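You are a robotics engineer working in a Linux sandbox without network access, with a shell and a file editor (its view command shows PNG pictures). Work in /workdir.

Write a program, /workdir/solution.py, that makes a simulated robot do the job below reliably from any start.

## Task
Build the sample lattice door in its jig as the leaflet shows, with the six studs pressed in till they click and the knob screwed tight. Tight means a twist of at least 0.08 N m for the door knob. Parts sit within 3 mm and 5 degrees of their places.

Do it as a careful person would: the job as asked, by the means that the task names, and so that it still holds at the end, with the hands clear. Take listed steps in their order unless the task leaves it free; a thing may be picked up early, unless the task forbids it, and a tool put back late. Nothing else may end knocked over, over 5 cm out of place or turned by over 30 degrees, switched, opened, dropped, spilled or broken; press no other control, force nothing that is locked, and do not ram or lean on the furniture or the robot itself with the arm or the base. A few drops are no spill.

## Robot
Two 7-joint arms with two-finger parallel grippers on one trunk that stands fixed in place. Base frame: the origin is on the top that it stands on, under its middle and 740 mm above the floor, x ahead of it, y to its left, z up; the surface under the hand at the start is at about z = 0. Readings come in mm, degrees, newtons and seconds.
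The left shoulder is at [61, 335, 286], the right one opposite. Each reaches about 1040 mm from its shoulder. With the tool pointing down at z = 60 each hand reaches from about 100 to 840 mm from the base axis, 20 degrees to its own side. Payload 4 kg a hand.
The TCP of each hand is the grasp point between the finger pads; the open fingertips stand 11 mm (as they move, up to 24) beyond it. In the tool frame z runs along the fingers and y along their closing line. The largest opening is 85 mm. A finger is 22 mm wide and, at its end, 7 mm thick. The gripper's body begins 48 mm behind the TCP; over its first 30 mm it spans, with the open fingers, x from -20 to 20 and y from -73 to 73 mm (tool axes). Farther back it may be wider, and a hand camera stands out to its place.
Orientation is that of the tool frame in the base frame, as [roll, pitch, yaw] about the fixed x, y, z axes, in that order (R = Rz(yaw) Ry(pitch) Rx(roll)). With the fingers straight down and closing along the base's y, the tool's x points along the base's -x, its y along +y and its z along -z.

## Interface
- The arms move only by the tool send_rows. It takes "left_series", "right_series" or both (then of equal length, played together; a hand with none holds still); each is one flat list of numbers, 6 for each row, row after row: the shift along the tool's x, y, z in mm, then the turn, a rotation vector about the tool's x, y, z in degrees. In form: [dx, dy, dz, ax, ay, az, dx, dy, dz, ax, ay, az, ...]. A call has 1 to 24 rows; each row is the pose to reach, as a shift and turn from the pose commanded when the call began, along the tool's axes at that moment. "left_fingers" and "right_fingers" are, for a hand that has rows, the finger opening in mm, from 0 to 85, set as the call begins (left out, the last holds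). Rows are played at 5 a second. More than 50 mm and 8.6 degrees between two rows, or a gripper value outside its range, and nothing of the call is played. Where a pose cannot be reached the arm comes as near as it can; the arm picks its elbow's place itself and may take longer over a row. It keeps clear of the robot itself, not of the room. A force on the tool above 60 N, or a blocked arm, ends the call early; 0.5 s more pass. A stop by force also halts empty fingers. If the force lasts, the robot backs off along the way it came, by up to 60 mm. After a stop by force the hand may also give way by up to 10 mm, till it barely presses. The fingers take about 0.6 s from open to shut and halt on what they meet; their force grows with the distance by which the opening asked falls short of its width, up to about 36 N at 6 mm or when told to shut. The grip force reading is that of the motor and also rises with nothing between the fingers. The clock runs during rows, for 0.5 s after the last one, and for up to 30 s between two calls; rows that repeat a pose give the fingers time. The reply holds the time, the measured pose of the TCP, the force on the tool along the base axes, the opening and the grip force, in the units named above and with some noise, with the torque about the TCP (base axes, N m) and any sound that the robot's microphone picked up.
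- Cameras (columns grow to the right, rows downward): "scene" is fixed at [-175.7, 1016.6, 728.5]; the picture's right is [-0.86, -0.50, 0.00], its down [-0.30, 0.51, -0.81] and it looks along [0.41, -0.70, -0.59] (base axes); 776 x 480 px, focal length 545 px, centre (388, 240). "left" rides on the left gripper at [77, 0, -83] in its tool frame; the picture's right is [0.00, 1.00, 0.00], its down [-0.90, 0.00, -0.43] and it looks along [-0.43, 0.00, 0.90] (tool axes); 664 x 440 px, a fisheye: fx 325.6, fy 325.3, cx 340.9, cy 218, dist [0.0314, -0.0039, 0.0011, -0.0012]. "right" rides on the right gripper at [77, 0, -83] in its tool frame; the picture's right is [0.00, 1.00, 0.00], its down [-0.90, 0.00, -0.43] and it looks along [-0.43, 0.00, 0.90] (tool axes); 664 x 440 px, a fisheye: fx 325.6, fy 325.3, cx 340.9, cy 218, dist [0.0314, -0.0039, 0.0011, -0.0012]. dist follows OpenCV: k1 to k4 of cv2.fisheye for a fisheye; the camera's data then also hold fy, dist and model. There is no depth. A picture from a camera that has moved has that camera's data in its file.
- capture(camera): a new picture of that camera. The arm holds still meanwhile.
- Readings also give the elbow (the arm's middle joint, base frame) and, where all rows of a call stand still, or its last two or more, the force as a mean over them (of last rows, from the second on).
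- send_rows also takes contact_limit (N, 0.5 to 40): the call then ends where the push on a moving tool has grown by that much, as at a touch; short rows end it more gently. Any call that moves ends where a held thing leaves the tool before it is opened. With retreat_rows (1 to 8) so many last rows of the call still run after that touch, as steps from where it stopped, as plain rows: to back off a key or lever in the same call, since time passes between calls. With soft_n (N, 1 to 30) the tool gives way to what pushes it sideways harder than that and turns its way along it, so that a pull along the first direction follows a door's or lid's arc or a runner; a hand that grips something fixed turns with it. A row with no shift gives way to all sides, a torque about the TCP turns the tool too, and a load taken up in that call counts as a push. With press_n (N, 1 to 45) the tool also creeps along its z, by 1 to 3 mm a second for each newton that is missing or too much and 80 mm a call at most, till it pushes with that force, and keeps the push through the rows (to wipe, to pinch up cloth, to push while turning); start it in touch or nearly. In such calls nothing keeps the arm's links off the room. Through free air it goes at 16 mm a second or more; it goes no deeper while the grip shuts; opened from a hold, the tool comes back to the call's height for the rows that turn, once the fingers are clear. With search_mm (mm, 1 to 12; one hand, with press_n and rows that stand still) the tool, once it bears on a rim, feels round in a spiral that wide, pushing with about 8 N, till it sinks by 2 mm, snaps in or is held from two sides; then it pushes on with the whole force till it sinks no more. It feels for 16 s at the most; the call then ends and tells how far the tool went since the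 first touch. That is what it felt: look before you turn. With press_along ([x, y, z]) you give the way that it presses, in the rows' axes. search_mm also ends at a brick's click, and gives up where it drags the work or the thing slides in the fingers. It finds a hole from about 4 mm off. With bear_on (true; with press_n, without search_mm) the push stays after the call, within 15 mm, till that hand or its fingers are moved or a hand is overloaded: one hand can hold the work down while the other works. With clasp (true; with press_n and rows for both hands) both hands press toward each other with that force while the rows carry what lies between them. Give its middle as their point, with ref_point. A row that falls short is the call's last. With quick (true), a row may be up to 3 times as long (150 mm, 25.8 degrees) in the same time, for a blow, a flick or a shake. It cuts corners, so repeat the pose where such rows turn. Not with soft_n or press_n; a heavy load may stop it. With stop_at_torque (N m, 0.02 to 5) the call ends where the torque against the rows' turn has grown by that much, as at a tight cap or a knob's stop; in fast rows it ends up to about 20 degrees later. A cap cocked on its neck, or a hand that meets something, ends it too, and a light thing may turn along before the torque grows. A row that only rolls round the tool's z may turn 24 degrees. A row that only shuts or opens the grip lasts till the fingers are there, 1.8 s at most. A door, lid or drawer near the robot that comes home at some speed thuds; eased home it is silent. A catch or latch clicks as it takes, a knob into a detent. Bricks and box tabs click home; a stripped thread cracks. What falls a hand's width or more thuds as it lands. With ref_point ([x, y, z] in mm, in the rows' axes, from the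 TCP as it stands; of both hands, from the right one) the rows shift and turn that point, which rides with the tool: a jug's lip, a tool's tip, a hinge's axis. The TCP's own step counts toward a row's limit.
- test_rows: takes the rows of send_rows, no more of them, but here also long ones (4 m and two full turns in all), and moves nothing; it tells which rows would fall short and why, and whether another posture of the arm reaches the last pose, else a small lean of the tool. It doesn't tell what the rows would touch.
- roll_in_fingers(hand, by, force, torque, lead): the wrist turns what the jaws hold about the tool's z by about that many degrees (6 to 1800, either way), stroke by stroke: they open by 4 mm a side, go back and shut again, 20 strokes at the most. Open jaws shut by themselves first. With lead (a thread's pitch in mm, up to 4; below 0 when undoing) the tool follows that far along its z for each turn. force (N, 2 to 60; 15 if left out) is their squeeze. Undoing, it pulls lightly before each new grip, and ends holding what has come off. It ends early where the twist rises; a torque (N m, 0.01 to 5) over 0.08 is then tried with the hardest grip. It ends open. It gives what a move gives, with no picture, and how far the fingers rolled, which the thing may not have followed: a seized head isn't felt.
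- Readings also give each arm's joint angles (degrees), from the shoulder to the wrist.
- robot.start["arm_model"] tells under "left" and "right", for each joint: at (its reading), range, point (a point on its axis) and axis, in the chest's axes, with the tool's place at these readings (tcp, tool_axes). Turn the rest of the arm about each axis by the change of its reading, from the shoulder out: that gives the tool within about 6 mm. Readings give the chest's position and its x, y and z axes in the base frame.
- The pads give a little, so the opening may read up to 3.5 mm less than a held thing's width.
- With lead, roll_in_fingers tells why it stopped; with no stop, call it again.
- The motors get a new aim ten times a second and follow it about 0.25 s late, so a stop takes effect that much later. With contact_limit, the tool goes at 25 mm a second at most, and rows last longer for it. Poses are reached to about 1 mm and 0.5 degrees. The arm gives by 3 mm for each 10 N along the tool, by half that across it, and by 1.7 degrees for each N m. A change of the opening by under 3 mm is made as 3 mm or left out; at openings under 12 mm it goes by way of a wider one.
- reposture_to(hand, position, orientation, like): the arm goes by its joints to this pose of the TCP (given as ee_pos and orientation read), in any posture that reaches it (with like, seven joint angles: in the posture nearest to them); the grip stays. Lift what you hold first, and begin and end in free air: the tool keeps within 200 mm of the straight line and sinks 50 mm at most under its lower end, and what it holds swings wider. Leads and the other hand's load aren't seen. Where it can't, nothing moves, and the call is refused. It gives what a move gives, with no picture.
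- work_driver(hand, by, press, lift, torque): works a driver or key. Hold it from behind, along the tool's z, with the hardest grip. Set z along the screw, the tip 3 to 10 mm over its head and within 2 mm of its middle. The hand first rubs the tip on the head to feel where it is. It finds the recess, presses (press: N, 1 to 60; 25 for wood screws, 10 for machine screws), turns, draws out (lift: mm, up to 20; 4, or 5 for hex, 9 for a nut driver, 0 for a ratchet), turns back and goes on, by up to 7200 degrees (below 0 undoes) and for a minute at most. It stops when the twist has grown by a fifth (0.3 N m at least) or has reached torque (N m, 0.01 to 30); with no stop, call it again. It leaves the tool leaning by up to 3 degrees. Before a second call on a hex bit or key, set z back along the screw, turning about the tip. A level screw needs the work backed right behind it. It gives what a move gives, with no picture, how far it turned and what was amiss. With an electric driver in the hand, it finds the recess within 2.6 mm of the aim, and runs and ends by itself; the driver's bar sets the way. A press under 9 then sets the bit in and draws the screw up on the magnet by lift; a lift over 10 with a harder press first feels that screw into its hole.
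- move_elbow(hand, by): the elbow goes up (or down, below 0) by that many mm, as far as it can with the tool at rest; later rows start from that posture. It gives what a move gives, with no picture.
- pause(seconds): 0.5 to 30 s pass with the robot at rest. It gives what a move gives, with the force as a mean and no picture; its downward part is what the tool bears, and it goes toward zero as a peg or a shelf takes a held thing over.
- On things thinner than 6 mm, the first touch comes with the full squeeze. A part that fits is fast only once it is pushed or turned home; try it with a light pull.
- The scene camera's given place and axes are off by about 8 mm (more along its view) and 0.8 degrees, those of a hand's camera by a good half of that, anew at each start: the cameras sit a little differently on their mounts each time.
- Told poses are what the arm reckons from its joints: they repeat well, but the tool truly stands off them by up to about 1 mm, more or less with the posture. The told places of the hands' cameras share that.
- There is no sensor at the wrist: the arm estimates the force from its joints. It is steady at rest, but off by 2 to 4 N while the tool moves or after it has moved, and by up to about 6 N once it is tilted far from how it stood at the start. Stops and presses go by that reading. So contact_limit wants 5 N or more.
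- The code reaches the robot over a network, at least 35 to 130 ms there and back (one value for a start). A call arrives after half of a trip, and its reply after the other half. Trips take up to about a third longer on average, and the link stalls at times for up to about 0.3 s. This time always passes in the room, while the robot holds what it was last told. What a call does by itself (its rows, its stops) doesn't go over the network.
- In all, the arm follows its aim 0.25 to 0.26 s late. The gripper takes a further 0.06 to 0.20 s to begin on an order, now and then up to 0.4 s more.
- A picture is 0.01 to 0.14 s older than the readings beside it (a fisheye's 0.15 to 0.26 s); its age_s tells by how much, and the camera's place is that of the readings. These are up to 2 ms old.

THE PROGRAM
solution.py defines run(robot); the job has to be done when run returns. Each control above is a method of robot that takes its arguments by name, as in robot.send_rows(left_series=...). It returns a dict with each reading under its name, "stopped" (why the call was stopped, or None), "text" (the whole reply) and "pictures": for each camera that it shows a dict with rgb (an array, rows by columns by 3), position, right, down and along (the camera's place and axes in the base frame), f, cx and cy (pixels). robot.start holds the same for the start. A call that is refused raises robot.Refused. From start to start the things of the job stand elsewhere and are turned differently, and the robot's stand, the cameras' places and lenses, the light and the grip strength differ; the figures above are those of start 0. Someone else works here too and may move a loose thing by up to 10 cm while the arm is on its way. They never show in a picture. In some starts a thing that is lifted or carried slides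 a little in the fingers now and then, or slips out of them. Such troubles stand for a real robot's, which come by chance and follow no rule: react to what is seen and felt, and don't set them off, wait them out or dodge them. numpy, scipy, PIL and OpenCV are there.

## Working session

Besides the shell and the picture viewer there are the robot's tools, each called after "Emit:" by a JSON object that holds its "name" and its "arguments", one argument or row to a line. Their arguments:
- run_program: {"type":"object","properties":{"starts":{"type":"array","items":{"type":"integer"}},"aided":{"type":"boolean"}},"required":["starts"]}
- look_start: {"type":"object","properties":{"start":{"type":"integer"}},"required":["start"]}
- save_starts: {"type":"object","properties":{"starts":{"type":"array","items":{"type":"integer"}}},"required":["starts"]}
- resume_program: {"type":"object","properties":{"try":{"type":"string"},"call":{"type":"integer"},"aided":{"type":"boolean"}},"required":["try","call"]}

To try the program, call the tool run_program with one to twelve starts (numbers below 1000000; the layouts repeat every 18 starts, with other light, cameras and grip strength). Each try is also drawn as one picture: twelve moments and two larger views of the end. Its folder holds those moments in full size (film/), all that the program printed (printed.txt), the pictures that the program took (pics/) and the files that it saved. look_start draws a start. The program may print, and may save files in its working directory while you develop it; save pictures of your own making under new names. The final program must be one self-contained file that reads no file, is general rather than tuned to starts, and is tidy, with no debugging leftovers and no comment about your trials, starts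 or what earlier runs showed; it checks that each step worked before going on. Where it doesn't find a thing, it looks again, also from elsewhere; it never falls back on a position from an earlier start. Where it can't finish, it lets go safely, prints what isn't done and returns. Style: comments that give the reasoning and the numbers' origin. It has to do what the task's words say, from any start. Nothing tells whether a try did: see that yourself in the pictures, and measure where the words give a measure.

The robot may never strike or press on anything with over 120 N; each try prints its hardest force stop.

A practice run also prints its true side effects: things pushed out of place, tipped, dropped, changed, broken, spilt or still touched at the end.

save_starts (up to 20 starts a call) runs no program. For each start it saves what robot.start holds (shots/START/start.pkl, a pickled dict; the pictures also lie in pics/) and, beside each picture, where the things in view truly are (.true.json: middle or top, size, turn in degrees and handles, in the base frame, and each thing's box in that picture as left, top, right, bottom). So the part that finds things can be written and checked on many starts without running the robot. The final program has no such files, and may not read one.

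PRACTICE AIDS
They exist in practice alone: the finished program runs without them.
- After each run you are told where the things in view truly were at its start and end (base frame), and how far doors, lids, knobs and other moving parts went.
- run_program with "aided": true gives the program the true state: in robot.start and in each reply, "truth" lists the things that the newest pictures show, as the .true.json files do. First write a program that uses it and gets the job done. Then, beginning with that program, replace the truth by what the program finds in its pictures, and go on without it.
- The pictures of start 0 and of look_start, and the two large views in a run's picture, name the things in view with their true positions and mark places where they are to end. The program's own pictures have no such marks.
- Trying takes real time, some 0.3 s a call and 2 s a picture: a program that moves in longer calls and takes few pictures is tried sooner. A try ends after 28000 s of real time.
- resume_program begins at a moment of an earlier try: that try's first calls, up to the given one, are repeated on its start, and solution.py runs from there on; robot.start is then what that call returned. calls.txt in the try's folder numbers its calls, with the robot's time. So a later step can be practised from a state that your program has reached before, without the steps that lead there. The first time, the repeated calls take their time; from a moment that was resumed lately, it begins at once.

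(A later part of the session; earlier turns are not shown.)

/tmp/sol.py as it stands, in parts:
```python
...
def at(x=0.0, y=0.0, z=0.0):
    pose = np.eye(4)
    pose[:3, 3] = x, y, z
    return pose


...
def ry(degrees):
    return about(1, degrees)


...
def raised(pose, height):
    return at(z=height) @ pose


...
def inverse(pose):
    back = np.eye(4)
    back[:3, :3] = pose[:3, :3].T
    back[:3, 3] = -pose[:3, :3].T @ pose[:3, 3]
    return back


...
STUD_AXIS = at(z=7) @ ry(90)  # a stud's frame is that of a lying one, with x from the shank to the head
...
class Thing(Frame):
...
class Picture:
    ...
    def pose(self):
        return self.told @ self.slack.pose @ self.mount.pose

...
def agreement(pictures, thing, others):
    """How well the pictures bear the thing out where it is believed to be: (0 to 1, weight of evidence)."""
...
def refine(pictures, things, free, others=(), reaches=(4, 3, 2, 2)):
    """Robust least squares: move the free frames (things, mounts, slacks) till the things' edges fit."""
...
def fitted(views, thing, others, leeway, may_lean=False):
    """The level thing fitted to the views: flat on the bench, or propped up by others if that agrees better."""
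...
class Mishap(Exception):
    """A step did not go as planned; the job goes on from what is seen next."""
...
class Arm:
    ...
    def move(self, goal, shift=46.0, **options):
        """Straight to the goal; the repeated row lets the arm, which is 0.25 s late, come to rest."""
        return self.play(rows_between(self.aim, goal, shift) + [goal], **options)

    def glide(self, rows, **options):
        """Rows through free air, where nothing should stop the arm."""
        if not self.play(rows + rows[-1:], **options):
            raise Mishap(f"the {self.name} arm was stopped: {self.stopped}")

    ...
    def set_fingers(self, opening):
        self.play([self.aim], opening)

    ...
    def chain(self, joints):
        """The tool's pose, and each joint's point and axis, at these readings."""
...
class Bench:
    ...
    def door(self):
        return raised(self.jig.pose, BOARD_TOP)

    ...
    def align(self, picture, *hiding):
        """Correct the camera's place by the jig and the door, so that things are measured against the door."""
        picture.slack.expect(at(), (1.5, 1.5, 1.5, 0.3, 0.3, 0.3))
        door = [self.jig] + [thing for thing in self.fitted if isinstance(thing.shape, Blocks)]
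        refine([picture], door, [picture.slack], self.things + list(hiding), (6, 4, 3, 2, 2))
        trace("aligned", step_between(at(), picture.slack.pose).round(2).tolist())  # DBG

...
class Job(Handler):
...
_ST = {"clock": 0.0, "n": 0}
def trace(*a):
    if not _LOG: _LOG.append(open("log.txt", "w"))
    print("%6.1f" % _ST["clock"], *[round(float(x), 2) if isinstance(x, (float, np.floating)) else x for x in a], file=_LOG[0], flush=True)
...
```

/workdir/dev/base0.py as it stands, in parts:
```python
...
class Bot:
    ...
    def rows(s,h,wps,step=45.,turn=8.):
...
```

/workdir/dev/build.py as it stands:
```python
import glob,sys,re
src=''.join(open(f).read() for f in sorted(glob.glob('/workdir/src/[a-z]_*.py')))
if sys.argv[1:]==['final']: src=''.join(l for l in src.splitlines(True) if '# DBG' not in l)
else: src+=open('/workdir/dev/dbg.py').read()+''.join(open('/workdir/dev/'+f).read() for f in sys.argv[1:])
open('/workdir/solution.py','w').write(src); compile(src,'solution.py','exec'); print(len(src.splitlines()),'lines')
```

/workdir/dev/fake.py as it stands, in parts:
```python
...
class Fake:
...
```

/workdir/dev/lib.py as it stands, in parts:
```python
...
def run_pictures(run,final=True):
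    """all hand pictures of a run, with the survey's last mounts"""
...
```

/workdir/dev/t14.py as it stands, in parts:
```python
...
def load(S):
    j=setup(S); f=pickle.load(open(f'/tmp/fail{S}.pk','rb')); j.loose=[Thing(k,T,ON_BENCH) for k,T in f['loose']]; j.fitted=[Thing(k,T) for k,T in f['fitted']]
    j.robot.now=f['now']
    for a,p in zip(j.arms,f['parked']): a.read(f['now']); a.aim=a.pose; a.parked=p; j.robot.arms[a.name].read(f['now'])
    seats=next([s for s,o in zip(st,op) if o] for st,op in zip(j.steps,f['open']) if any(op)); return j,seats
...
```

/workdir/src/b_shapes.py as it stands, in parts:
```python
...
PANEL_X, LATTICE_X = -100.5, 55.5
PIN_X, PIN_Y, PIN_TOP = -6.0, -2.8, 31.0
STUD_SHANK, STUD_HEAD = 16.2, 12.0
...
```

```bash
cd /workdir; ls runs/020_start18 | head; cat runs/020_start18/printed.txt | tail -5; for d in runs/020_start*; do echo $d; grep -A12 "PLAN knob" $d/log.txt | grep -c . >/dev/null; grep -E "misfit knob" $d/log.txt | cut -c1-120;  awk '/PLAN knob/{f=1} f&&/lowered|rubbed|in hand/' $d/log.txt | cut -c1-110; done
```

```text
calls.txt
film
film.png
log.txt
pics
pics.pk
printed.txt
solution.py
state.pk
The door is built.
runs/020_start18
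1408.4 misfit knob [-0.26, 1.0, 0.82, -0.17, -0.04, 0.0] 1.42 0.67
1395.7 in hand [-0.02, 0.26, 0.03, -0.09, -0.04, 0.0] 0.66 0.88
1398.2 in hand [-0.03, 0.27, 0.08, -0.09, -0.02, 0.0] 0.63 1.35
1400.8 in hand [-0.03, 0.22, 0.02, -0.08, -0.03, 0.0] 0.62 1.53
1405.1 lowered 3.51
runs/020_start19
1299.2 misfit knob [0.9, 1.42, 0.84, 0.91, -0.35, -0.02] 2.01 0.77
1288.8 in hand [-0.18, 0.01, 0.79, 0.35, -0.06, -0.0] 0.77 0.01
1291.3 in hand [-0.19, 0.03, 0.82, 0.33, -0.06, -0.0] 0.77 0.01
1295.8 lowered 6.16
runs/020_start20
1300.7 misfit knob [-0.01, 0.46, -0.09, -0.2, -0.04, -0.0] 0.58 0.09
1367.7 misfit knob [3.31, 1.27, 0.65, -0.73, 1.07, -0.0] 4.32 0.19
1484.8 misfit knob [1.06, 0.91, 0.46, 0.85, -0.44, -0.01] 1.57 0.66
1256.0 in hand [-0.23, 0.24, 0.1, -0.05, -0.04, 0.02] 0.69 -0.0
1258.2 in hand [-0.23, 0.24, 0.11, -0.05, -0.04, 0.02] 0.71 0.01
1262.0 lowered 9.2
1267.3 rubbed 9.0
1268.7 in hand [-0.23, 0.25, 0.04, -0.05, -0.02, 0.02] 0.69 0.0
1270.9 in hand [-0.23, 0.27, 0.06, -0.06, -0.04, 0.02] 0.72 -0.01
1273.2 in hand [-0.21, 0.29, 0.08, -0.06, -0.04, 0.02] 0.71 0.0
1276.9 lowered 9.09
1282.3 rubbed 8.89
1283.7 in hand [-0.23, 0.29, 0.03, -0.06, -0.03, 0.02] 0.69 0.01
1285.9 in hand [-0.12, 0.3, 0.14, -0.06, -0.05, 0.02] 0.7 0.0
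1287.9 in hand [-0.13, 0.31, 0.13, -0.07, -0.05, 0.02] 0.7 0.0
1291.6 lowered 9.48
1297.0 rubbed 3.58
1352.5 in hand [-2.84, -0.12, 0.96, 0.02, -0.67, -0.02] 0.71 -0.0
1355.0 in hand [-2.8, -0.09, 0.94, 0.02, -0.66, -0.01] 0.71 0.0
1358.7 lowered 9.83
1364.0 rubbed 2.03
1422.6 in hand [-0.15, 0.36, 0.84, -0.08, 0.02, -0.0] 0.69 3.21
1425.0 in hand [-0.16, 0.34, 0.83, -0.08, 0.02, -0.0] 0.65 2.86
1429.1 lowered 13.26
1434.4 rubbed 8.26
1435.8 in hand [-0.2, 0.25, 0.11, -0.0, 0.0, -0.0] 0.63 4.73
1438.6 in hand [3.11, 5.92, -3.77, -0.01, 0.04, -0.0] 0.69 5.98
1441.2 in hand [3.1, 5.91, -3.81, 0.01, 0.04, -0.0] 0.69 6.15
1445.3 lowered 8.7
1450.6 rubbed 8.7
1452.0 in hand [-0.19, 0.24, 0.14, -0.0, -0.0, -0.0] 0.64 4.71
1454.7 in hand [3.13, 5.89, -3.79, 0.02, 0.04, -0.0] 0.7 6.07
1456.8 in hand [3.07, 5.93, -3.76, 0.0, 0.03, -0.0] 0.68 5.49
1460.4 lowered 8.54
1465.8 rubbed 8.64
1467.1 in hand [-0.2, 0.26, 0.22, -0.0, 0.0, -0.0] 0.64 4.23
1469.6 in hand [3.07, 5.89, -3.74, 0.03, 0.03, -0.0] 0.69 5.49
1472.0 in hand [2.08, 3.96, -2.18, -0.09, 0.03, -0.0] 0.7 5.66
1475.7 lowered 10.37
1481.1 rubbed 4.27
runs/020_start21
1329.4 misfit knob [0.0, 1.84, 1.46, 0.6, 0.22, 0.01] 2.45 0.76
1318.2 in hand [-0.28, -0.27, 1.44, 0.58, -0.03, 0.0] 0.78 0.0
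1320.8 in hand [-0.28, -0.24, 1.46, 0.59, -0.03, 0.0] 0.74 0.0
1325.7 lowered 6.97
runs/020_start23
1413.4 misfit knob [-0.91, 1.6, 1.6, 0.27, 0.56, 0.0] 2.56 0.67
1402.2 in hand [-0.06, -0.24, 1.86, 0.13, -0.08, 0.0] 0.74 0.02
1405.7 in hand [-0.11, -0.25, 1.81, 0.13, -0.09, 0.0] 0.71 0.01
1410.0 lowered 5.27
runs/020_start26
1434.2 misfit knob [0.07, 1.62, 1.01, 0.53, 0.05, 0.01] 1.98 0.75
1423.7 in hand [-0.12, -0.44, 2.22, 0.08, -0.13, 0.0] 0.77 0.01
1426.0 in hand [-0.13, -0.44, 2.22, 0.08, -0.13, 0.0] 0.73 -0.01
1430.6 lowered 6.59
runs/020_start27
1537.1 misfit knob [-0.05, 1.26, 1.69, -0.64, 0.03, 0.0] 2.42 0.65
1527.2 in hand [0.14, -0.45, 2.43, 0.21, -0.0, 0.0] 0.72 -0.0
1529.3 in hand [0.14, -0.5, 2.36, 0.22, -0.0, 0.0] 0.68 -0.0
1533.5 lowered 6.87
runs/020_start29
1344.3 misfit knob [-0.63, 1.34, 0.99, 0.38, 0.53, 0.0] 1.89 0.68
1332.9 in hand [0.19, -0.14, 0.64, 0.09, 0.08, -0.0] 0.65 0.84
1335.6 in hand [0.21, -0.15, 0.63, 0.09, 0.08, 0.0] 0.64 0.83
1340.8 lowered 4.37
runs/020_start30
2162.1 misfit knob [0.27, 0.19, -0.73, 1.01, -0.68, -0.02] 1.14 0.68
2145.8 in hand [0.39, -0.09, -0.65, 0.07, 0.01, -0.0] 0.69 -0.0
2148.5 in hand [0.39, -0.1, -0.65, 0.08, 0.02, -0.0] 0.69 0.03
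2152.9 lowered 9.67
2158.3 rubbed 3.77
runs/020_start31
runs/020_start34
1594.1 misfit knob [-0.24, 0.68, 0.59, -0.26, -0.52, 0.0] 1.22 0.58
1577.9 in hand [0.28, 0.38, 0.7, -0.11, 0.37, -0.0] 0.55 0.0
1580.5 in hand [0.25, 0.45, 0.6, -0.14, 0.34, 0.0] 0.48 2.87
1584.6 lowered 10.24
1590.0 rubbed 4.64
runs/020_start35
1353.5 misfit knob [-0.68, 0.24, 2.44, -0.13, -0.46, 0.01] 2.74 0.62
1337.0 in hand [-0.11, -0.09, 0.36, 0.02, -0.03, -0.0] 0.6 0.0
1339.9 in hand [-0.06, -0.12, 0.24, 0.03, -0.02, -0.0] 0.6 0.0
1344.4 lowered 8.36
1349.8 rubbed 4.56
```

```bash
cd /workdir/dev; cat lib.py | head -60; for n in 18 19 21; do grep -E "picture" ../runs/020_start$n/log.txt | tail -3; done
```

```text
import sys,glob,json,pickle,time
import numpy as np, cv2
np.set_printoptions(precision=2,suppress=True,linewidth=190)
_src=''.join(open(f).read() for f in sorted(glob.glob('/workdir/src/[a-z]_*.py')))
_src+=open('/workdir/dev/dbg.py').read()
if open('/tmp/sol.py').read()!=_src: open('/tmp/sol.py','w').write(_src)
sys.path.insert(0,'/tmp')
from sol import *
import sol
def data(f):
    c=json.load(open(f.replace('.png','.json'))); c['rgb']=cv2.imread(f)[:,:,::-1].copy(); return c
def save(n,im): cv2.imwrite('/workdir/pics/'+n,np.clip(im,0,255).astype(np.uint8)[:,:,::-1])
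def draw(p,things,sc=2,others=None,mask=True):
    im=cv2.resize(p.rgb,None,fx=sc,fy=sc,interpolation=cv2.INTER_CUBIC)
    if mask:
        cs,_=cv2.findContours(cv2.resize(p.usable,None,fx=sc,fy=sc,interpolation=cv2.INTER_NEAREST),cv2.RETR_LIST,cv2.CHAIN_APPROX_SIMPLE); cv2.drawContours(im,cs,-1,(255,0,255),1)
    for t in things:
        e=Edges(p,t,things if others is None else others)
        for u in e.pixels: cv2.circle(im,(int(((u[0]+.5)*sc-.5)*4),int(((u[1]+.5)*sc-.5)*4)),3,(0,0,255),-1,cv2.LINE_AA,2)
    return im
def crop(p,t,half=45,sc=3,others=()):
    u=p.project(t.pose[:3,3]); im=cv2.copyMakeBorder(draw(p,[t],sc,others),*[half*sc]*4,cv2.BORDER_CONSTANT)
    x,y=np.clip(u,0,np.array(p.rgb.shape[1::-1])-1).astype(int)*sc; return im[y:y+2*half*sc,x:x+2*half*sc]
def tile(ims,n):
    ims=list(ims); ims+=[np.zeros_like(ims[0])]*(-len(ims)%n); return np.vstack([np.hstack(ims[i:i+n]) for i in range(0,len(ims),n)])
def run_pictures(run,final=True):
    """all hand pictures of a run, with the survey's last mounts"""
    d=f'/workdir/runs/{run}'; P=pickle.load(open(d+'/pics.pk','rb'))
    fs=[f for f in sorted(glob.glob(d+'/pics/*.png'),key=lambda f:int(f.split('/')[-1].split('_')[0])) if 'scene' not in f and not f.split('/')[-1].startswith('000')]
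    try: M=dict(zip(HANDS,pickle.load(open(d+'/state.pk','rb'))['mounts']))
    except Exception: M={p[0]:p[3] for p in P}
    M={h:Frame(m) for h,m in M.items()}
    return [lambda f=f,p=p:Picture(data(f),M[p[0]],p[1]) for f,p in zip(fs,P)]
1408.4   picture 119 left
1614.1   picture 120 right
1616.2   picture 121 right
1299.2   picture 113 right
1502.8   picture 114 right
1505.1   picture 115 right
1329.4   picture 114 right
1535.3   picture 115 left
1537.9   picture 116 left
```

```bash
cd /workdir/dev; cat > t56.py <<'E'
from lib import *
from fake import Fake
sol.trace=lambda *a:None
R=[]
for n in (18,19,20,21,23,26,27,29,30,34,35):
    run=f'020_start{n}'
    P=run_pictures(run); st=pickle.load(open(f'../runs/{run}/state.pk','rb')); j=Job(Fake(0)); j.jig=Thing('jig',st['jig'])
    j.fitted=[Thing(s.kind,j.door@s.pose@(inverse(STUD_AXIS) if s.kind=='stud' else at())) for s in itertools.chain(*j.steps)]
    pics=[p() for p in P[-2:]]
    for p in pics: j.align(p)
    out=[]
    for t in [j.fitted[-1]]+[j.fitted[k] for k in (8,9,10)]:
        others=[o for o in j.things if o is not t]
        s=Thing(t.kind,t.pose,(3,3,.3,.2,.2,.2) if t.kind=='knob' else (.3,3,3,.2,.2,.2))
        refine(pics,[s],[s],others,(4,3,2,2))
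        out.append(j.door[:3,:3].T@(s.place-t.place))
    print(n,*out,round(agreement(pics,s,others)[0],2)); R.append(out)
print(np.median(R,0))
E
python3 t56.py
```

```text
18 [-0.2  0.6  0.2] [-0.7 -0.4  0. ] [-0.4 -0.1  0.1] [0.5 0.1 0. ] 0.7
19 [-0.2 -0.   0.1] [-0.4 -0.7  0.1] [-0.2 -0.5  0. ] [0. 0. 0.] 0.0
20 [-0.7 -0.1  0. ] [-1.  -1.   0.1] [-0.8 -0.6  0.1] [0. 0. 0.] 0.0
21 [-0.6  0.6  0.2] [-1.2  0.3  0. ] [-0.5 -0.1  0.1] [0. 0. 0.] 0.0
23 [-0.   1.   0.2] [-0.4 -0.1  0.1] [-0.1 -0.1  0.1] [0. 0. 0.] 0.0
26 [-0.  -0.4  0.1] [-1.1 -1.7  0. ] [-0.1 -0.8  0.1] [0. 0. 0.] 0.0
27 [-0.6 -0.3  0.1] [-0.7 -0.7  0.1] [-0.5 -0.5  0.1] [0. 0. 0.] 0.0
29 [-0.6 -0.3  0. ] [-0.8 -0.9  0.1] [-0.6 -0.7  0.1] [0.4 0.5 0. ] 0.0
30 [-0.3 -0.1  0. ] [-1.7 -0.9  0. ] [-0.2 -0.3  0.1] [ 0.7 -0.7 -0. ] 0.72
34 [0.3 0.3 0.1] [ 0.1 -0.7  0. ] [ 0.1 -0.4  0. ] [0.4 0.1 0. ] 0.7
35 [-0.   0.6  0.2] [-0.2 -0.2  0. ] [ 0.1 -0.1  0.1] [0. 0. 0.] 0.0
[[-0.2 -0.   0.1]
 [-0.7 -0.7  0. ]
 [-0.2 -0.4  0.1]
 [ 0.   0.   0. ]]
```

```bash
cd /workdir; sed -i 's/PIN_X, PIN_Y, PIN_TOP = -6.0, -2.8, 31.0/PIN_X, PIN_Y, PIN_TOP = -6.0, -2.2, 31.0/' src/b_shapes.py; grep -n "PIN_X, PIN_Y" src/b_shapes.py
cat > dev/s_knob.py <<'E'

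_ST["cap"] = 1150
_DROPS = {"lock stile": 1, "knob": 2}
_steps = leaflet_steps
def leaflet_steps():
    s = _steps(); return [s[0][1:], [], [], s[-1]]
def maybe_drop(job, plan, rows):
    kind = plan.thing.kind
    if not plan.seat or not _DROPS.get(kind): return
    _DROPS[kind] -= 1
    rng = _ST.setdefault("rng", np.random.default_rng(int(abs(job.robot.start["left_ee_pos"][0] * 10) + abs(job.robot.start["right_ee_pos"][1] * 10))))
    k = int(rng.integers(max(1, len(rows) // 3), len(rows) + 1)) if kind == "knob" else int(rng.integers(max(1, len(rows) * 2 // 3), len(rows) + 1))
    arm = plan.arm
    arm.glide(rows[:k])
    if kind == "knob":
        tilt = float(rng.choice([-35, -25, 25, 35])); arm.move(raised(arm.aim, 12) @ ry(tilt))
    trace("TEST drop", kind, (arm.pose @ plan.in_hand)[:3, 3])
    arm.set_fingers(plan.grasp.width + 14)
    arm.lately = arm.pose
    raise Mishap("left the tool (test)")
Job.clear_jig = lambda job: None
def _tighten(job, seat): seat.fast = True; trace("TEST knob on pin")
Job.tighten = _tighten
E
python3 dev/build.py s_knob.py; cat dev/t11.py | head -70
```

```text
131:PIN_X, PIN_Y, PIN_TOP = -6.0, -2.2, 31.0
2545 lines
# dry run of the planner on surveyed layouts
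from fake import *
L=[]
sol.trace=lambda *a:L.append(' '.join(str(x) for x in a)); sol.trace_move=sol.dump=lambda *a:None
def go(S):
    st=pickle.load(open(f'../states/{S}.pk','rb')); r=Fake(S); j=Job(r); t=time.time(); out=[]
    j.jig=Thing('jig',st['jig']); j.furnish(st['leaflet']); j.loose=[Thing(k,T,ON_BENCH) for k,T in st['loose']]
    for a in j.arms: r.reposture_to(a.name,0,0,a.rest); a.read(r.now); a.aim=a.pose; a.parked=True
    Arm.picture=lambda s:None; j.surveyed=True; j.inspect=lambda *a:True; j.misfit=lambda *a:0; j.seek=j.align=lambda *a:None; j.check_door=lambda:True; j.press_home=lambda t:[j.touch(j.top_of(t,x*0.55*bounds(t.shape)[1][0]),28)[0].lift(30) for x in (1,-1)] and True
    j.measure_held=lambda p:p.arm.pose@p.in_hand; j.lower=lambda p,aim,l:(p.arm.move(aim),0)[1]; sol.agreement=lambda *a:(1,1); sol.search=sol.refine=lambda *a:None
    sf=Arm.set_fingers
    def pick(p,old=j.pick):
        v=p.grasp.pose; out.append('%s%s:%s%d/%d'%(p.thing.kind[:2],'*' if p.goal[2,3]<5 else '',p.arm.name[0],v[0,3]+v[0,2]*24,round(math.degrees(math.acos(-v[2,2])))))
        r.next=p.grasp.width; old(p)
    def send(old=r.send_rows,**k):
        for h in HANDS:
            if k.get(h+'_fingers')==0: k[h+'_fingers']=getattr(r,'next',0)
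        o=old(**k); o['text']='heard: snap'; return o
    r.send_rows=send; j.pick=pick
    def up(*a,old=j.touch):
        arm,T=old(*a); out.append('P%s%d'%(arm.name[0],round(math.degrees(math.acos(min(1,-T[2,2])))))); return arm,T
    def rr(*a,old=j.reach_round):
        arm,T,f=old(*a); out.append('K%s%d%s'%(arm.name[0],round(math.degrees(math.acos(min(1,-T[2,2])))),'' if f else 'c')); return arm,T,f
    j.touch=up; j.reach_round=rr; r.roll_in_fingers=lambda **k:dict(r.now,text='stopped: rose to the torque')
    def persist(done,action,n):
        for i in range(n):
            if done(): return
            action()
    j.persist=persist
    def rec():
        raise Mishap(L[-1])
    j.recover=rec
    try: j.build()
    except Mishap as e:
        out.append('FAIL '+str(e)); pickle.dump({'loose':[(t.kind,t.pose) for t in j.loose],'fitted':[(t.kind,t.pose) for t in j.fitted],'now':r.now,'open':[[x.thing is None for x in st_] for st_ in j.steps],'parked':[a.parked for a in j.arms]},open(f'/tmp/fail{S}.pk','wb'))
    print(S,round(r.now['clock']),'s',round(time.time()-t),'cpu',getattr(r,'reps',0),'rep',' '.join(out),flush=True)
for S in map(int,sys.argv[1:]): go(S)
```

```bash
cd /workdir; sed -i 's/_ST\["cap"\] = 1150/_ST["cap"] = 1500/; s/_DROPS = {"lock stile": 1, "knob": 2}/_DROPS = {"lock stile": 1, "hinge stile": 1, "knob": 2}/; s/return \[s\[0\]\[1:\], \[\], \[\], s\[-1\]\]/return [s[0], [], [], s[-1]]/' dev/s_knob.py; head -8 dev/s_knob.py; python3 dev/build.py s_knob.py; rm -rf /tmp/src_021; cp -r src /tmp/src_021; pkill -f t52.py; grep FAIL /tmp/mc3.txt
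```

```text
_ST["cap"] = 1500
_DROPS = {"lock stile": 1, "hinge stile": 1, "knob": 2}
_steps = leaflet_steps
def leaflet_steps():
    s = _steps(); return [s[0], [], [], s[-1]]
def maybe_drop(job, plan, rows):
    kind = plan.thing.kind
2545 lines
FAIL 0 16 2 2 stud (275.2,223.3,-10.5) {'r': 240, 'col': 152, 'room': 248, 'jig': 5, 'things': 9} cpu 12
```

Emit:
{"name": "run_program", "arguments": {
  "starts": [0,2,3,5,7,9,12,14,16,17],
  "aided": true
}}

```text
start 0: the program ran to its end; ended at 601 s after 231 calls; force stops 0; side effects: none; picture: runs/021_start0/film.png
truly, at the start (base frame, mm): hinge stile middle [567.0, 529.0, 11.0], turned 92.0 degrees; lock stile middle [479.0, -62.0, 16.0], turned -87.0 degrees; kick rail middle [290.0, 428.0, 10.0], turned 102.0 degrees; lock rail middle [492.0, 288.0, 10.0], turned -178.0 degrees; head rail middle [305.0, 360.0, 10.0], turned -90.0 degrees; muntin middle [165.0, 596.0, 6.0], turned 102.0 degrees; raised panel middle [179.0, -261.0, 9.0], turned 50.0 degrees; long lattice bar middle [404.0, -170.0, 6.0], turned 108.0 degrees; raised panel middle [169.0, -371.0, 9.0], turned 179.0 degrees; long lattice bar middle [429.0, -357.0, 6.0], turned -164.0 degrees; short lattice bar middle [278.0, -131.0, 6.0], turned 79.0 degrees; short lattice bar middle [577.0, -199.0, 6.0], turned 13.0 degrees; short lattice bar middle [95.0, -28.0, 6.0], turned 178.0 degrees; door stud middle [346.0, 525.0, 7.0], turned 164.0 degrees; door stud middle [259.0, 318.0, 7.0], turned 88.0 degrees; door stud middle [474.0, 423.0, 7.0], turned 90.0 degrees
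truly, at the end (base frame, mm): hinge stile middle [398.0, 120.0, 23.0], turned -90.0 degrees; lock stile middle [254.0, 120.0, 28.0], turned -90.0 degrees; kick rail middle [290.0, 428.0, 10.0], turned 102.0 degrees; lock rail middle [492.0, 288.0, 10.0], turned -178.0 degrees; head rail middle [305.0, 360.0, 10.0], turned -90.0 degrees; muntin middle [165.0, 596.0, 6.0], turned 102.0 degrees; raised panel middle [179.0, -261.0, 9.0], turned 50.0 degrees; long lattice bar middle [404.0, -170.0, 6.0], turned 108.0 degrees; raised panel middle [169.0, -371.0, 9.0], turned 179.0 degrees; long lattice bar middle [429.0, -357.0, 6.0], turned -164.0 degrees; short lattice bar middle [278.0, -131.0, 6.0], turned 79.0 degrees; short lattice bar middle [577.0, -199.0, 6.0], turned 13.0 degrees; short lattice bar middle [95.0, -28.0, 6.0], turned 178.0 degrees; door stud middle [346.0, 525.0, 7.0], turned 164.0 degrees; door stud middle [259.0, 318.0, 7.0], turned 88.0 degrees; door stud middle [474.0, 423.0, 7.0], turned 90.0 degrees
Trying again: left the tool (test)
Trying again: left the tool (test)
Trying again: left the tool (test)
Trying again: no arm can take a knob to its place
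Trying again: no arm can take a knob to its place
Trying again: no arm can take a knob to its place
Trying again: no arm can take a knob to its place
Trying again: no arm can take a knob to its place
Trying again: no arm can take a knob to its place
Trying again: no arm can take a knob to its place
Trying again: no arm can take a knob to its place
Trying again: no arm can take a knob to its place
Trying again: no arm can take a knob to its place
Trying again: no arm can take a knob to its place
Trying again: no arm can take a knob to its place
Trying again: no arm can take a knob to its place
Stopped: no arm can take a knob to its place
Not done: knob

start 2: the program ran to its end; ended at 927 s after 311 calls; force stops 0; side effects: none; picture: runs/021_start2/film.png
truly, at the start (base frame, mm): hinge stile middle [487.0, 410.0, 11.0], turned -90.0 degrees; lock stile middle [482.0, -19.0, 16.0], turned -85.0 degrees; kick rail middle [305.0, 578.0, 10.0], turned -90.0 degrees; lock rail middle [305.0, 510.0, 10.0], turned -88.0 degrees; head rail middle [308.0, 452.0, 10.0], turned -94.0 degrees; muntin middle [208.0, 674.0, 6.0], turned 152.0 degrees; raised panel middle [237.0, -99.0, 9.0], turned -3.0 degrees; long lattice bar middle [385.0, -88.0, 6.0], turned -92.0 degrees; raised panel middle [251.0, -258.0, 9.0], turned 3.0 degrees; long lattice bar middle [427.0, -83.0, 6.0], turned -90.0 degrees; short lattice bar middle [134.0, 4.0, 6.0], turned 119.0 degrees; short lattice bar middle [330.0, -157.0, 6.0], turned 1.0 degrees; short lattice bar middle [167.0, 134.0, 6.0], turned -28.0 degrees; door stud middle [552.0, 471.0, 7.0], turned -119.0 degrees; door stud middle [442.0, 390.0, 7.0], turned -173.0 degrees; door stud middle [352.0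, 649.0, 7.0], turned -108.0 degrees
truly, at the end (base frame, mm): hinge stile middle [398.0, 220.0, 23.0], turned -90.0 degrees; lock stile middle [254.0, 220.0, 28.0], turned -90.0 degrees; kick rail middle [305.0, 578.0, 10.0], turned -90.0 degrees; lock rail middle [305.0, 510.0, 10.0], turned -88.0 degrees; head rail middle [308.0, 452.0, 10.0], turned -94.0 degrees; muntin middle [208.0, 674.0, 6.0], turned 152.0 degrees; raised panel middle [237.0, -100.0, 9.0], turned -2.0 degrees; long lattice bar middle [404.0, -78.0, 6.0], turned -102.0 degrees; raised panel middle [251.0, -258.0, 9.0], turned 3.0 degrees; long lattice bar middle [447.0, -79.0, 6.0], turned -107.0 degrees; short lattice bar middle [134.0, 4.0, 6.0], turned 119.0 degrees; short lattice bar middle [330.0, -157.0, 6.0], turned 1.0 degrees; short lattice bar middle [167.0, 134.0, 6.0], turned -28.0 degrees; door stud middle [552.0, 471.0, 7.0], turned -119.0 degrees; door stud middle [442.0, 390.0, 7.0], turned -173.0 degrees; door stud middle [352.0, 649.0, 7.0], turned -108.0 degrees
Trying again: left the tool (test)
Trying again: left the tool (test)
Trying again: left the tool (test)
Trying again: left the tool (test)
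Trying again: the fingers did not close on the knob as they should
Trying again: the fingers did not close on the knob as they should
Trying again: the knob does not sit in its place
Trying again: no arm can take a knob to its place
Trying again: no arm can take a knob to its place
Trying again: no arm can take a knob to its place
Trying again: no arm can take a knob to its place
Trying again: no arm can take a knob to its place
Trying again: no arm can take a knob to its place
Trying again: no arm can take a knob to its place
Trying again: no arm can take a knob to its place
Stopped: no arm can take a knob to its place
Not done: knob

start 3: the program ran to its end; ended at 1012 s after 346 calls; force stops 0; side effects: none; picture: runs/021_start3/film.png
truly, at the start (base frame, mm): hinge stile middle [484.0, 173.0, 11.0], turned 89.0 degrees; lock stile middle [485.0, -266.0, 16.0], turned -89.0 degrees; kick rail middle [305.0, 278.0, 10.0], turned -90.0 degrees; lock rail middle [303.0, 223.0, 10.0], turned -87.0 degrees; head rail middle [289.0, 166.0, 10.0], turned -92.0 degrees; muntin middle [424.0, 406.0, 6.0], turned -166.0 degrees; raised panel middle [230.0, -450.0, 9.0], turned -6.0 degrees; long lattice bar middle [458.0, -577.0, 6.0], turned 172.0 degrees; raised panel middle [191.0, -562.0, 9.0], turned -166.0 degrees; long lattice bar middle [477.0, -470.0, 6.0], turned -5.0 degrees; short lattice bar middle [440.0, -368.0, 6.0], turned 6.0 degrees; short lattice bar middle [228.0, -322.0, 6.0], turned -111.0 degrees; short lattice bar middle [310.0, -389.0, 6.0], turned -98.0 degrees; door stud middle [161.0, 321.0, 7.0], turned 70.0 degrees; door stud middle [166.0, 103.0, 7.0], turned -157.0 degrees; door stud middle [547.0,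 148.0, 7.0], turned 21.0 degrees
truly, at the end (base frame, mm): hinge stile middle [398.0, -80.0, 23.0], turned -90.0 degrees; lock stile middle [254.0, -80.0, 28.0], turned -90.0 degrees; kick rail middle [305.0, 278.0, 10.0], turned -90.0 degrees; lock rail middle [303.0, 223.0, 10.0], turned -87.0 degrees; head rail middle [289.0, 166.0, 10.0], turned -92.0 degrees; muntin middle [424.0, 406.0, 6.0], turned -166.0 degrees; raised panel middle [230.0, -450.0, 9.0], turned -6.0 degrees; long lattice bar middle [458.0, -577.0, 6.0], turned 172.0 degrees; raised panel middle [191.0, -562.0, 9.0], turned -166.0 degrees; long lattice bar middle [477.0, -470.0, 6.0], turned -5.0 degrees; short lattice bar middle [440.0, -368.0, 6.0], turned 6.0 degrees; short lattice bar middle [223.0, -335.0, 6.0], turned -100.0 degrees; short lattice bar middle [310.0, -389.0, 6.0], turned -98.0 degrees; door stud middle [161.0, 321.0, 7.0], turned 70.0 degrees; door stud middle [166.0, 103.0, 7.0], turned -157.0 degrees; door stud middle [547.0, 148.0, 7.0], turned 21.0 degrees
Trying again: the right arm was stopped: stopped in row 5 (right hand): the held thing left the tool; the commanded pose is now the measured one
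Trying again: left the tool (test)
Trying again: the right arm was stopped: stopped in row 5 (right hand): the held thing left the tool; the commanded pose is now the measured one
Trying again: left the tool (test)
Trying again: left the tool (test)
Trying again: left the tool (test)
The door is built.

start 5: the program ran to its end; ended at 686 s after 271 calls; force stops 0; side effects: none; picture: runs/021_start5/film.png
truly, at the start (base frame, mm): hinge stile middle [385.0, 810.0, 11.0], turned -91.0 degrees; lock stile middle [392.0, 439.0, 16.0], turned 87.0 degrees; kick rail middle [131.0, 1002.0, 10.0], turned -79.0 degrees; lock rail middle [153.0, 932.0, 10.0], turned -90.0 degrees; head rail middle [177.0, 882.0, 10.0], turned -92.0 degrees; muntin middle [131.0, 1088.0, 6.0], turned -138.0 degrees; raised panel middle [175.0, 280.0, 9.0], turned -13.0 degrees; long lattice bar middle [259.0, 299.0, 6.0], turned -86.0 degrees; raised panel middle [223.0, 110.0, 9.0], turned -16.0 degrees; long lattice bar middle [308.0, 318.0, 6.0], turned -94.0 degrees; short lattice bar middle [-10.0, 532.0, 6.0], turned 158.0 degrees; short lattice bar middle [-35.0, 350.0, 6.0], turned -159.0 degrees; short lattice bar middle [22.0, 127.0, 6.0], turned 62.0 degrees; door stud middle [264.0, 1022.0, 7.0], turned -161.0 degrees; door stud middle [8.0, 788.0, 7.0], turned 102.0 degrees; door stud middle [477.0, 1020.0, 7.0], turned -137.0 degrees
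truly, at the end (base frame, mm): hinge stile middle [298.0, 620.0, 23.0], turned -90.0 degrees; lock stile middle [154.0, 620.0, 28.0], turned -90.0 degrees; kick rail middle [131.0, 1002.0, 10.0], turned -79.0 degrees; lock rail middle [153.0, 932.0, 10.0], turned -90.0 degrees; head rail middle [177.0, 882.0, 10.0], turned -92.0 degrees; muntin middle [131.0, 1088.0, 6.0], turned -138.0 degrees; raised panel middle [175.0, 280.0, 9.0], turned -13.0 degrees; long lattice bar middle [259.0, 299.0, 6.0], turned -86.0 degrees; raised panel middle [223.0, 110.0, 9.0], turned -16.0 degrees; long lattice bar middle [308.0, 318.0, 6.0], turned -94.0 degrees; short lattice bar middle [-10.0, 532.0, 6.0], turned 158.0 degrees; short lattice bar middle [-35.0, 350.0, 6.0], turned -159.0 degrees; short lattice bar middle [22.0, 127.0, 6.0], turned 62.0 degrees; door stud middle [264.0, 1022.0, 7.0], turned -161.0 degrees; door stud middle [8.0, 788.0, 7.0], turned 102.0 degrees; door stud middle [477.0, 1020.0, 7.0], turned -137.0 degrees
Trying again: left the tool (test)
Trying again: the hinge stile is no longer held
Trying again: left the tool (test)
Trying again: left the tool (test)
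Trying again: left the tool (test)
Trying again: no arm can take a knob to its place
Trying again: no arm can take a knob to its place
Trying again: no arm can take a knob to its place
Trying again: no arm can take a knob to its place
Trying again: no arm can take a knob to its place
Trying again: no arm can take a knob to its place
Trying again: no arm can take a knob to its place
Trying again: no arm can take a knob to its place
Trying again: no arm can take a knob to its place
Trying again: no arm can take a knob to its place
Trying again: no arm can take a knob to its place
Stopped: no arm can take a knob to its place
Not done: knob

start 7: the program ran to its end; ended at 808 s after 286 calls; force stops 0; side effects: none; picture: runs/021_start7/film.png
truly, at the start (base frame, mm): hinge stile middle [480.0, 333.0, 11.0], turned -91.0 degrees; lock stile middle [476.0, -104.0, 16.0], turned -89.0 degrees; kick rail middle [296.0, 474.0, 10.0], turned -88.0 degrees; lock rail middle [305.0, 422.0, 10.0], turned -90.0 degrees; head rail middle [278.0, 364.0, 10.0], turned -92.0 degrees; muntin middle [345.0, 540.0, 6.0], turned 11.0 degrees; raised panel middle [342.0, -244.0, 9.0], turned 169.0 degrees; long lattice bar middle [193.0, 100.0, 6.0], turned 91.0 degrees; raised panel middle [272.0, -409.0, 9.0], turned 156.0 degrees; long lattice bar middle [418.0, -304.0, 6.0], turned -86.0 degrees; short lattice bar middle [352.0, -152.0, 6.0], turned 115.0 degrees; short lattice bar middle [178.0, -265.0, 6.0], turned 77.0 degrees; short lattice bar middle [138.0, -102.0, 6.0], turned -142.0 degrees; door stud middle [144.0, 530.0, 7.0], turned -64.0 degrees; door stud middle [326.0, 592.0, 7.0], turned 166.0 degrees; door stud middle [491.0,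 579.0, 7.0], turned -47.0 degrees
truly, at the end (base frame, mm): hinge stile middle [398.0, 120.0, 23.0], turned -90.0 degrees; lock stile middle [254.0, 120.0, 28.0], turned -90.0 degrees; kick rail middle [296.0, 474.0, 10.0], turned -88.0 degrees; lock rail middle [305.0, 422.0, 10.0], turned -90.0 degrees; head rail middle [278.0, 364.0, 10.0], turned -92.0 degrees; muntin middle [345.0, 540.0, 6.0], turned 11.0 degrees; raised panel middle [342.0, -244.0, 9.0], turned 169.0 degrees; long lattice bar middle [193.0, 100.0, 6.0], turned 91.0 degrees; raised panel middle [272.0, -409.0, 9.0], turned 156.0 degrees; long lattice bar middle [418.0, -304.0, 6.0], turned -86.0 degrees; short lattice bar middle [352.0, -152.0, 6.0], turned 115.0 degrees; short lattice bar middle [178.0, -265.0, 6.0], turned 77.0 degrees; short lattice bar middle [138.0, -102.0, 6.0], turned -142.0 degrees; door stud middle [144.0, 530.0, 7.0], turned -64.0 degrees; door stud middle [326.0, 592.0, 7.0], turned 166.0 degrees; door stud middle [491.0, 579.0, 7.0], turned -47.0 degrees
Trying again: left the tool (test)
Trying again: left the tool (test)
Trying again: left the tool (test)
Trying again: left the tool (test)
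The door is built.

start 9: the program ran to its end; ended at 1513 s after 271 calls; force stops 0; side effects: none; picture: runs/021_start9/film.png
truly, at the start (base frame, mm): hinge stile middle [542.0, 593.0, 11.0], turned -98.0 degrees; lock stile middle [427.0, -71.0, 16.0], turned -90.0 degrees; kick rail middle [75.0, 506.0, 10.0], turned -16.0 degrees; lock rail middle [260.0, 474.0, 10.0], turned -86.0 degrees; head rail middle [225.0, 400.0, 10.0], turned -92.0 degrees; muntin middle [195.0, 592.0, 6.0], turned -106.0 degrees; raised panel middle [227.0, -238.0, 9.0], turned -21.0 degrees; long lattice bar middle [313.0, -185.0, 6.0], turned -85.0 degrees; raised panel middle [193.0, -367.0, 9.0], turned -178.0 degrees; long lattice bar middle [374.0, -196.0, 6.0], turned -97.0 degrees; short lattice bar middle [129.0, 89.0, 6.0], turned 180.0 degrees; short lattice bar middle [197.0, -114.0, 6.0], turned 46.0 degrees; short lattice bar middle [125.0, -18.0, 6.0], turned -103.0 degrees; door stud middle [421.0, 662.0, 7.0], turned -62.0 degrees; door stud middle [439.0, 488.0, 7.0], turned -124.0 degrees; door stud middle [442.0, 288.0, 7.0], turned -152.0 degrees
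truly, at the end (base frame, mm): hinge stile middle [348.0, 170.0, 23.0], turned -90.0 degrees; lock stile middle [314.0, -44.0, 17.0], turned -150.0 degrees; kick rail middle [75.0, 506.0, 10.0], turned -16.0 degrees; lock rail middle [260.0, 474.0, 10.0], turned -86.0 degrees; head rail middle [225.0, 400.0, 10.0], turned -92.0 degrees; muntin middle [195.0, 592.0, 6.0], turned -106.0 degrees; raised panel middle [227.0, -238.0, 9.0], turned -21.0 degrees; long lattice bar middle [313.0, -185.0, 6.0], turned -85.0 degrees; raised panel middle [193.0, -367.0, 9.0], turned -178.0 degrees; long lattice bar middle [374.0, -196.0, 6.0], turned -97.0 degrees; short lattice bar middle [129.0, 89.0, 6.0], turned 180.0 degrees; short lattice bar middle [197.0, -114.0, 6.0], turned 46.0 degrees; short lattice bar middle [125.0, -18.0, 6.0], turned -103.0 degrees; door stud middle [421.0, 662.0, 7.0], turned -62.0 degrees; door stud middle [439.0, 488.0, 7.0], turned -124.0 degrees; door stud middle [442.0, 288.0, 7.0], turned -152.0 degrees
Trying again: left the tool (test)
Trying again: left the tool (test)
Trying again: no lock stile is to be seen
CAP

start 12: the program ran to its end; ended at 592 s after 217 calls; force stops 0; side effects: none; picture: runs/021_start12/film.png
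truly, at the start (base frame, mm): hinge stile middle [486.0, 442.0, 11.0], turned -87.0 degrees; lock stile middle [499.0, 27.0, 16.0], turned -89.0 degrees; kick rail middle [285.0, 591.0, 10.0], turned -93.0 degrees; lock rail middle [278.0, 524.0, 10.0], turned -80.0 degrees; head rail middle [305.0, 460.0, 10.0], turned -90.0 degrees; muntin middle [560.0, 497.0, 6.0], turned -103.0 degrees; raised panel middle [163.0, -125.0, 9.0], turned -32.0 degrees; long lattice bar middle [379.0, -97.0, 6.0], turned -92.0 degrees; raised panel middle [256.0, -298.0, 9.0], turned -153.0 degrees; long lattice bar middle [437.0, -73.0, 6.0], turned 94.0 degrees; short lattice bar middle [120.0, 100.0, 6.0], turned 86.0 degrees; short lattice bar middle [190.0, -32.0, 6.0], turned -118.0 degrees; short lattice bar middle [577.0, -190.0, 6.0], turned 138.0 degrees; door stud middle [621.0, 642.0, 7.0], turned 15.0 degrees; door stud middle [265.0, 714.0, 7.0], turned -122.0 degrees; door stud middle [122.0, 575.0, 7.0], turned 56.0 degrees
truly, at the end (base frame, mm): hinge stile middle [398.0, 220.0, 23.0], turned -90.0 degrees; lock stile middle [254.0, 220.0, 28.0], turned -90.0 degrees; kick rail middle [285.0, 591.0, 10.0], turned -93.0 degrees; lock rail middle [278.0, 524.0, 10.0], turned -80.0 degrees; head rail middle [305.0, 460.0, 10.0], turned -90.0 degrees; muntin middle [560.0, 497.0, 6.0], turned -103.0 degrees; raised panel middle [163.0, -125.0, 9.0], turned -32.0 degrees; long lattice bar middle [379.0, -97.0, 6.0], turned -92.0 degrees; raised panel middle [256.0, -298.0, 9.0], turned -153.0 degrees; short lattice bar middle [120.0, 100.0, 6.0], turned 86.0 degrees; short lattice bar middle [190.0, -32.0, 6.0], turned -118.0 degrees; short lattice bar middle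 [577.0, -190.0, 6.0], turned 138.0 degrees; door stud middle [621.0, 642.0, 7.0], turned 15.0 degrees; door stud middle [265.0, 714.0, 7.0], turned -122.0 degrees; door stud middle [122.0, 575.0, 7.0], turned 56.0 degrees; door stud middle [477.0, 700.0, 7.0], turned -13.0 degrees
Trying again: left the tool (test)
Trying again: left the tool (test)
Trying again: left the tool (test)
Trying again: left the tool (test)
Trying again: no arm can take a knob to its place
Trying again: no arm can take a knob to its place
Trying again: no arm can take a knob to its place
Trying again: no arm can take a knob to its place
Trying again: no arm can take a knob to its place
Trying again: no arm can take a knob to its place
Trying again: no arm can take a knob to its place
Trying again: no arm can take a knob to its place
Trying again: no arm can take a knob to its place
Trying again: no arm can take a knob to its place
Trying again: no arm can take a knob to its place
Stopped: no arm can take a knob to its place
Not done: knob

start 14: the program ran to its end; ended at 683 s after 232 calls; force stops 0; side effects: none; picture: runs/021_start14/film.png
truly, at the start (base frame, mm): hinge stile middle [487.0, 96.0, 11.0], turned -89.0 degrees; lock stile middle [496.0, -277.0, 16.0], turned -90.0 degrees; kick rail middle [240.0, 297.0, 10.0], turned -76.0 degrees; lock rail middle [305.0, 223.0, 10.0], turned -90.0 degrees; head rail middle [261.0, 158.0, 10.0], turned 91.0 degrees; muntin middle [408.0, 406.0, 6.0], turned 13.0 degrees; raised panel middle [324.0, -619.0, 9.0], turned -15.0 degrees; long lattice bar middle [433.0, -552.0, 6.0], turned 174.0 degrees; raised panel middle [148.0, -540.0, 9.0], turned 132.0 degrees; long lattice bar middle [434.0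, -262.0, 6.0], turned 90.0 degrees; short lattice bar middle [354.0, -445.0, 6.0], turned -17.0 degrees; short lattice bar middle [126.0, -71.0, 6.0], turned 113.0 degrees; short lattice bar middle [184.0, -240.0, 6.0], turned 172.0 degrees; door stud middle [198.0, 415.0, 7.0], turned 26.0 degrees; door stud middle [520.0, 301.0, 7.0], turned 162.0 degrees; door stud middle [326.0, 358.0, 7.0], turned 4.0 degrees
truly, at the end (base frame, mm): hinge stile middle [398.0, -80.0, 23.0], turned -90.0 degrees; lock stile middle [254.0, -80.0, 28.0], turned -90.0 degrees; lock rail middle [305.0, 223.0, 10.0], turned -90.0 degrees; head rail middle [261.0, 158.0, 10.0], turned 91.0 degrees; muntin middle [408.0, 406.0, 6.0], turned 13.0 degrees; raised panel middle [324.0, -619.0, 9.0], turned -15.0 degrees; long lattice bar middle [433.0, -552.0, 6.0], turned 174.0 degrees; raised panel middle [148.0, -540.0, 9.0], turned 132.0 degrees; long lattice bar middle [434.0, -262.0, 6.0], turned 90.0 degrees; short lattice bar middle [354.0, -445.0, 6.0], turned -17.0 degrees; short lattice bar middle [126.0, -71.0, 6.0], turned 113.0 degrees; short lattice bar middle [184.0, -240.0, 6.0], turned 172.0 degrees; door stud middle [198.0, 415.0, 7.0], turned 26.0 degrees; door stud middle [326.0, 358.0, 7.0], turned 4.0 degrees; door stud middle [138.0, 24.0, 7.0], turned 103.0 degrees; door stud middle [589.0, 311.0, 7.0], turned -98.0 degrees
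Trying again: left the tool (test)
Trying again: left the tool (test)
Trying again: left the tool (test)
Trying again: left the tool (test)
The door is built.

start 16: the program ran to its end; ended at 1400 s after 311 calls; force stops 0; side effects: none; picture: runs/021_start16/film.png
truly, at the start (base frame, mm): hinge stile middle [487.0, 210.0, 11.0], turned -90.0 degrees; lock stile middle [485.0, -152.0, 16.0], turned -88.0 degrees; kick rail middle [445.0, 509.0, 10.0], turned 86.0 degrees; lock rail middle [308.0, 319.0, 10.0], turned -84.0 degrees; head rail middle [305.0, 260.0, 10.0], turned -90.0 degrees; muntin middle [170.0, 313.0, 6.0], turned -100.0 degrees; raised panel middle [297.0, -349.0, 9.0], turned 4.0 degrees; long lattice bar middle [369.0, -286.0, 6.0], turned -90.0 degrees; raised panel middle [337.0, -461.0, 9.0], turned -71.0 degrees; long lattice bar middle [503.0, -410.0, 6.0], turned -43.0 degrees; short lattice bar middle [146.0, -86.0, 6.0], turned -35.0 degrees; short lattice bar middle [183.0, -215.0, 6.0], turned -90.0 degrees; short lattice bar middle [252.0, -253.0, 6.0], turned 84.0 degrees; door stud middle [137.0, 228.0, 7.0], turned 39.0 degrees; door stud middle [304.0, 224.0, 7.0], turned 30.0 degrees; door stud middle [441.0, 151.0, 7.0], turned 156.0 degrees
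truly, at the end (base frame, mm): hinge stile middle [398.0, 20.0, 23.0], turned -90.0 degrees; lock stile middle [254.0, 20.0, 28.0], turned -90.0 degrees; kick rail middle [445.0, 509.0, 10.0], turned 86.0 degrees; lock rail middle [308.0, 319.0, 10.0], turned -84.0 degrees; head rail middle [305.0, 260.0, 10.0], turned -90.0 degrees; muntin middle [170.0, 313.0, 6.0], turned -100.0 degrees; raised panel middle [297.0, -349.0, 9.0], turned 4.0 degrees; long lattice bar middle [369.0, -286.0, 6.0], turned -90.0 degrees; raised panel middle [337.0, -461.0, 9.0], turned -71.0 degrees; long lattice bar middle [503.0, -410.0, 6.0], turned -43.0 degrees; short lattice bar middle [146.0, -86.0, 6.0], turned -35.0 degrees; short lattice bar middle [183.0, -215.0, 6.0], turned -90.0 degrees; short lattice bar middle [252.0, -253.0, 6.0], turned 84.0 degrees; door stud middle [137.0, 228.0, 7.0], turned 39.0 degrees; door stud middle [304.0, 224.0, 7.0], turned 30.0 degrees; door stud middle [445.0, 153.0, 7.0], turned 69.0 degrees
Trying again: left the tool (test)
Trying again: left the tool (test)
Trying again: left the tool (test)
Trying again: no knob is to be seen
Trying again: no arm can take a knob to its place
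Trying again: no arm can take a knob to its place
Trying again: no arm can take a knob to its place
Trying again: no arm can take a knob to its place
Trying again: no arm can take a knob to its place
Trying again: no arm can take a knob to its place
Trying again: no arm can take a knob to its place
Trying again: no arm can take a knob to its place
Trying again: no arm can take a knob to its place
Trying again: no arm can take a knob to its place
Trying again: no arm can take a knob to its place
Trying again: no arm can take a knob to its place
Stopped: no arm can take a knob to its place
Not done: knob

start 17: the program ran to its end; ended at 761 s after 258 calls; force stops 0; side effects: none; picture: runs/021_start17/film.png
truly, at the start (base frame, mm): hinge stile middle [487.0, 60.0, 11.0], turned -90.0 degrees; lock stile middle [482.0, -310.0, 16.0], turned -92.0 degrees; kick rail middle [257.0, 238.0, 10.0], turned -90.0 degrees; lock rail middle [292.0, 181.0, 10.0], turned -95.0 degrees; head rail middle [289.0, 111.0, 10.0], turned -89.0 degrees; muntin middle [226.0, 319.0, 6.0], turned 131.0 degrees; raised panel middle [155.0, -481.0, 9.0], turned 32.0 degrees; long lattice bar middle [389.0, -460.0, 6.0], turned -90.0 degrees; raised panel middle [554.0, -543.0, 9.0], turned 67.0 degrees; long lattice bar middle [379.0, -645.0, 6.0], turned 3.0 degrees; short lattice bar middle [217.0, -558.0, 6.0], turned 103.0 degrees; short lattice bar middle [226.0, -396.0, 6.0], turned 89.0 degrees; short lattice bar middle [327.0, -451.0, 6.0], turned 2.0 degrees; door stud middle [527.0, 270.0, 7.0], turned 37.0 degrees; door stud middle [379.0, 300.0, 7.0], turned -114.0 degrees; door stud middle [644.0, 314.0, 7.0], turned -50.0 degrees
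truly, at the end (base frame, mm): hinge stile middle [398.0, -130.0, 23.0], turned -90.0 degrees; lock stile middle [254.0, -130.0, 28.0], turned -90.0 degrees; kick rail middle [257.0, 238.0, 10.0], turned -90.0 degrees; lock rail middle [292.0, 181.0, 10.0], turned -95.0 degrees; head rail middle [289.0, 111.0, 10.0], turned -89.0 degrees; muntin middle [226.0, 319.0, 6.0], turned 131.0 degrees; raised panel middle [155.0, -481.0, 9.0], turned 32.0 degrees; long lattice bar middle [389.0, -460.0, 6.0], turned -90.0 degrees; raised panel middle [554.0, -543.0, 9.0], turned 67.0 degrees; long lattice bar middle [379.0, -645.0, 6.0], turned 3.0 degrees; short lattice bar middle [215.0, -560.0, 6.0], turned 102.0 degrees; short lattice bar middle [226.0, -396.0, 6.0], turned 89.0 degrees; short lattice bar middle [327.0, -451.0, 6.0], turned 2.0 degrees; door stud middle [371.0, 68.0, 7.0], turned -5.0 degrees; carbon vane middle [240.0, -731.0, 21.0], turned 0.0 degrees; carbon vane middle [240.0, -767.0, 21.0], turned 0.0 degrees
Trying again: left the tool (test)
Trying again: left the tool (test)
Trying again: left the tool (test)
Trying again: left the tool (test)
Trying again: no arm can take a knob to its place
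Trying again: no arm can take a knob to its place
Trying again: no arm can take a knob to its place
Trying again: no arm can take a knob to its place
Trying again: no arm can take a knob to its place
Trying again: no arm can take a knob to its place
Trying again: no arm can take a knob to its place
Trying again: no arm can take a knob to its place
Trying again: no arm can take a knob to its place
Trying again: no arm can take a knob to its place
Trying again: no arm can take a knob to its place
Trying again: no arm can take a knob to its place
Stopped: no arm can take a knob to its place
Not done: knob
```

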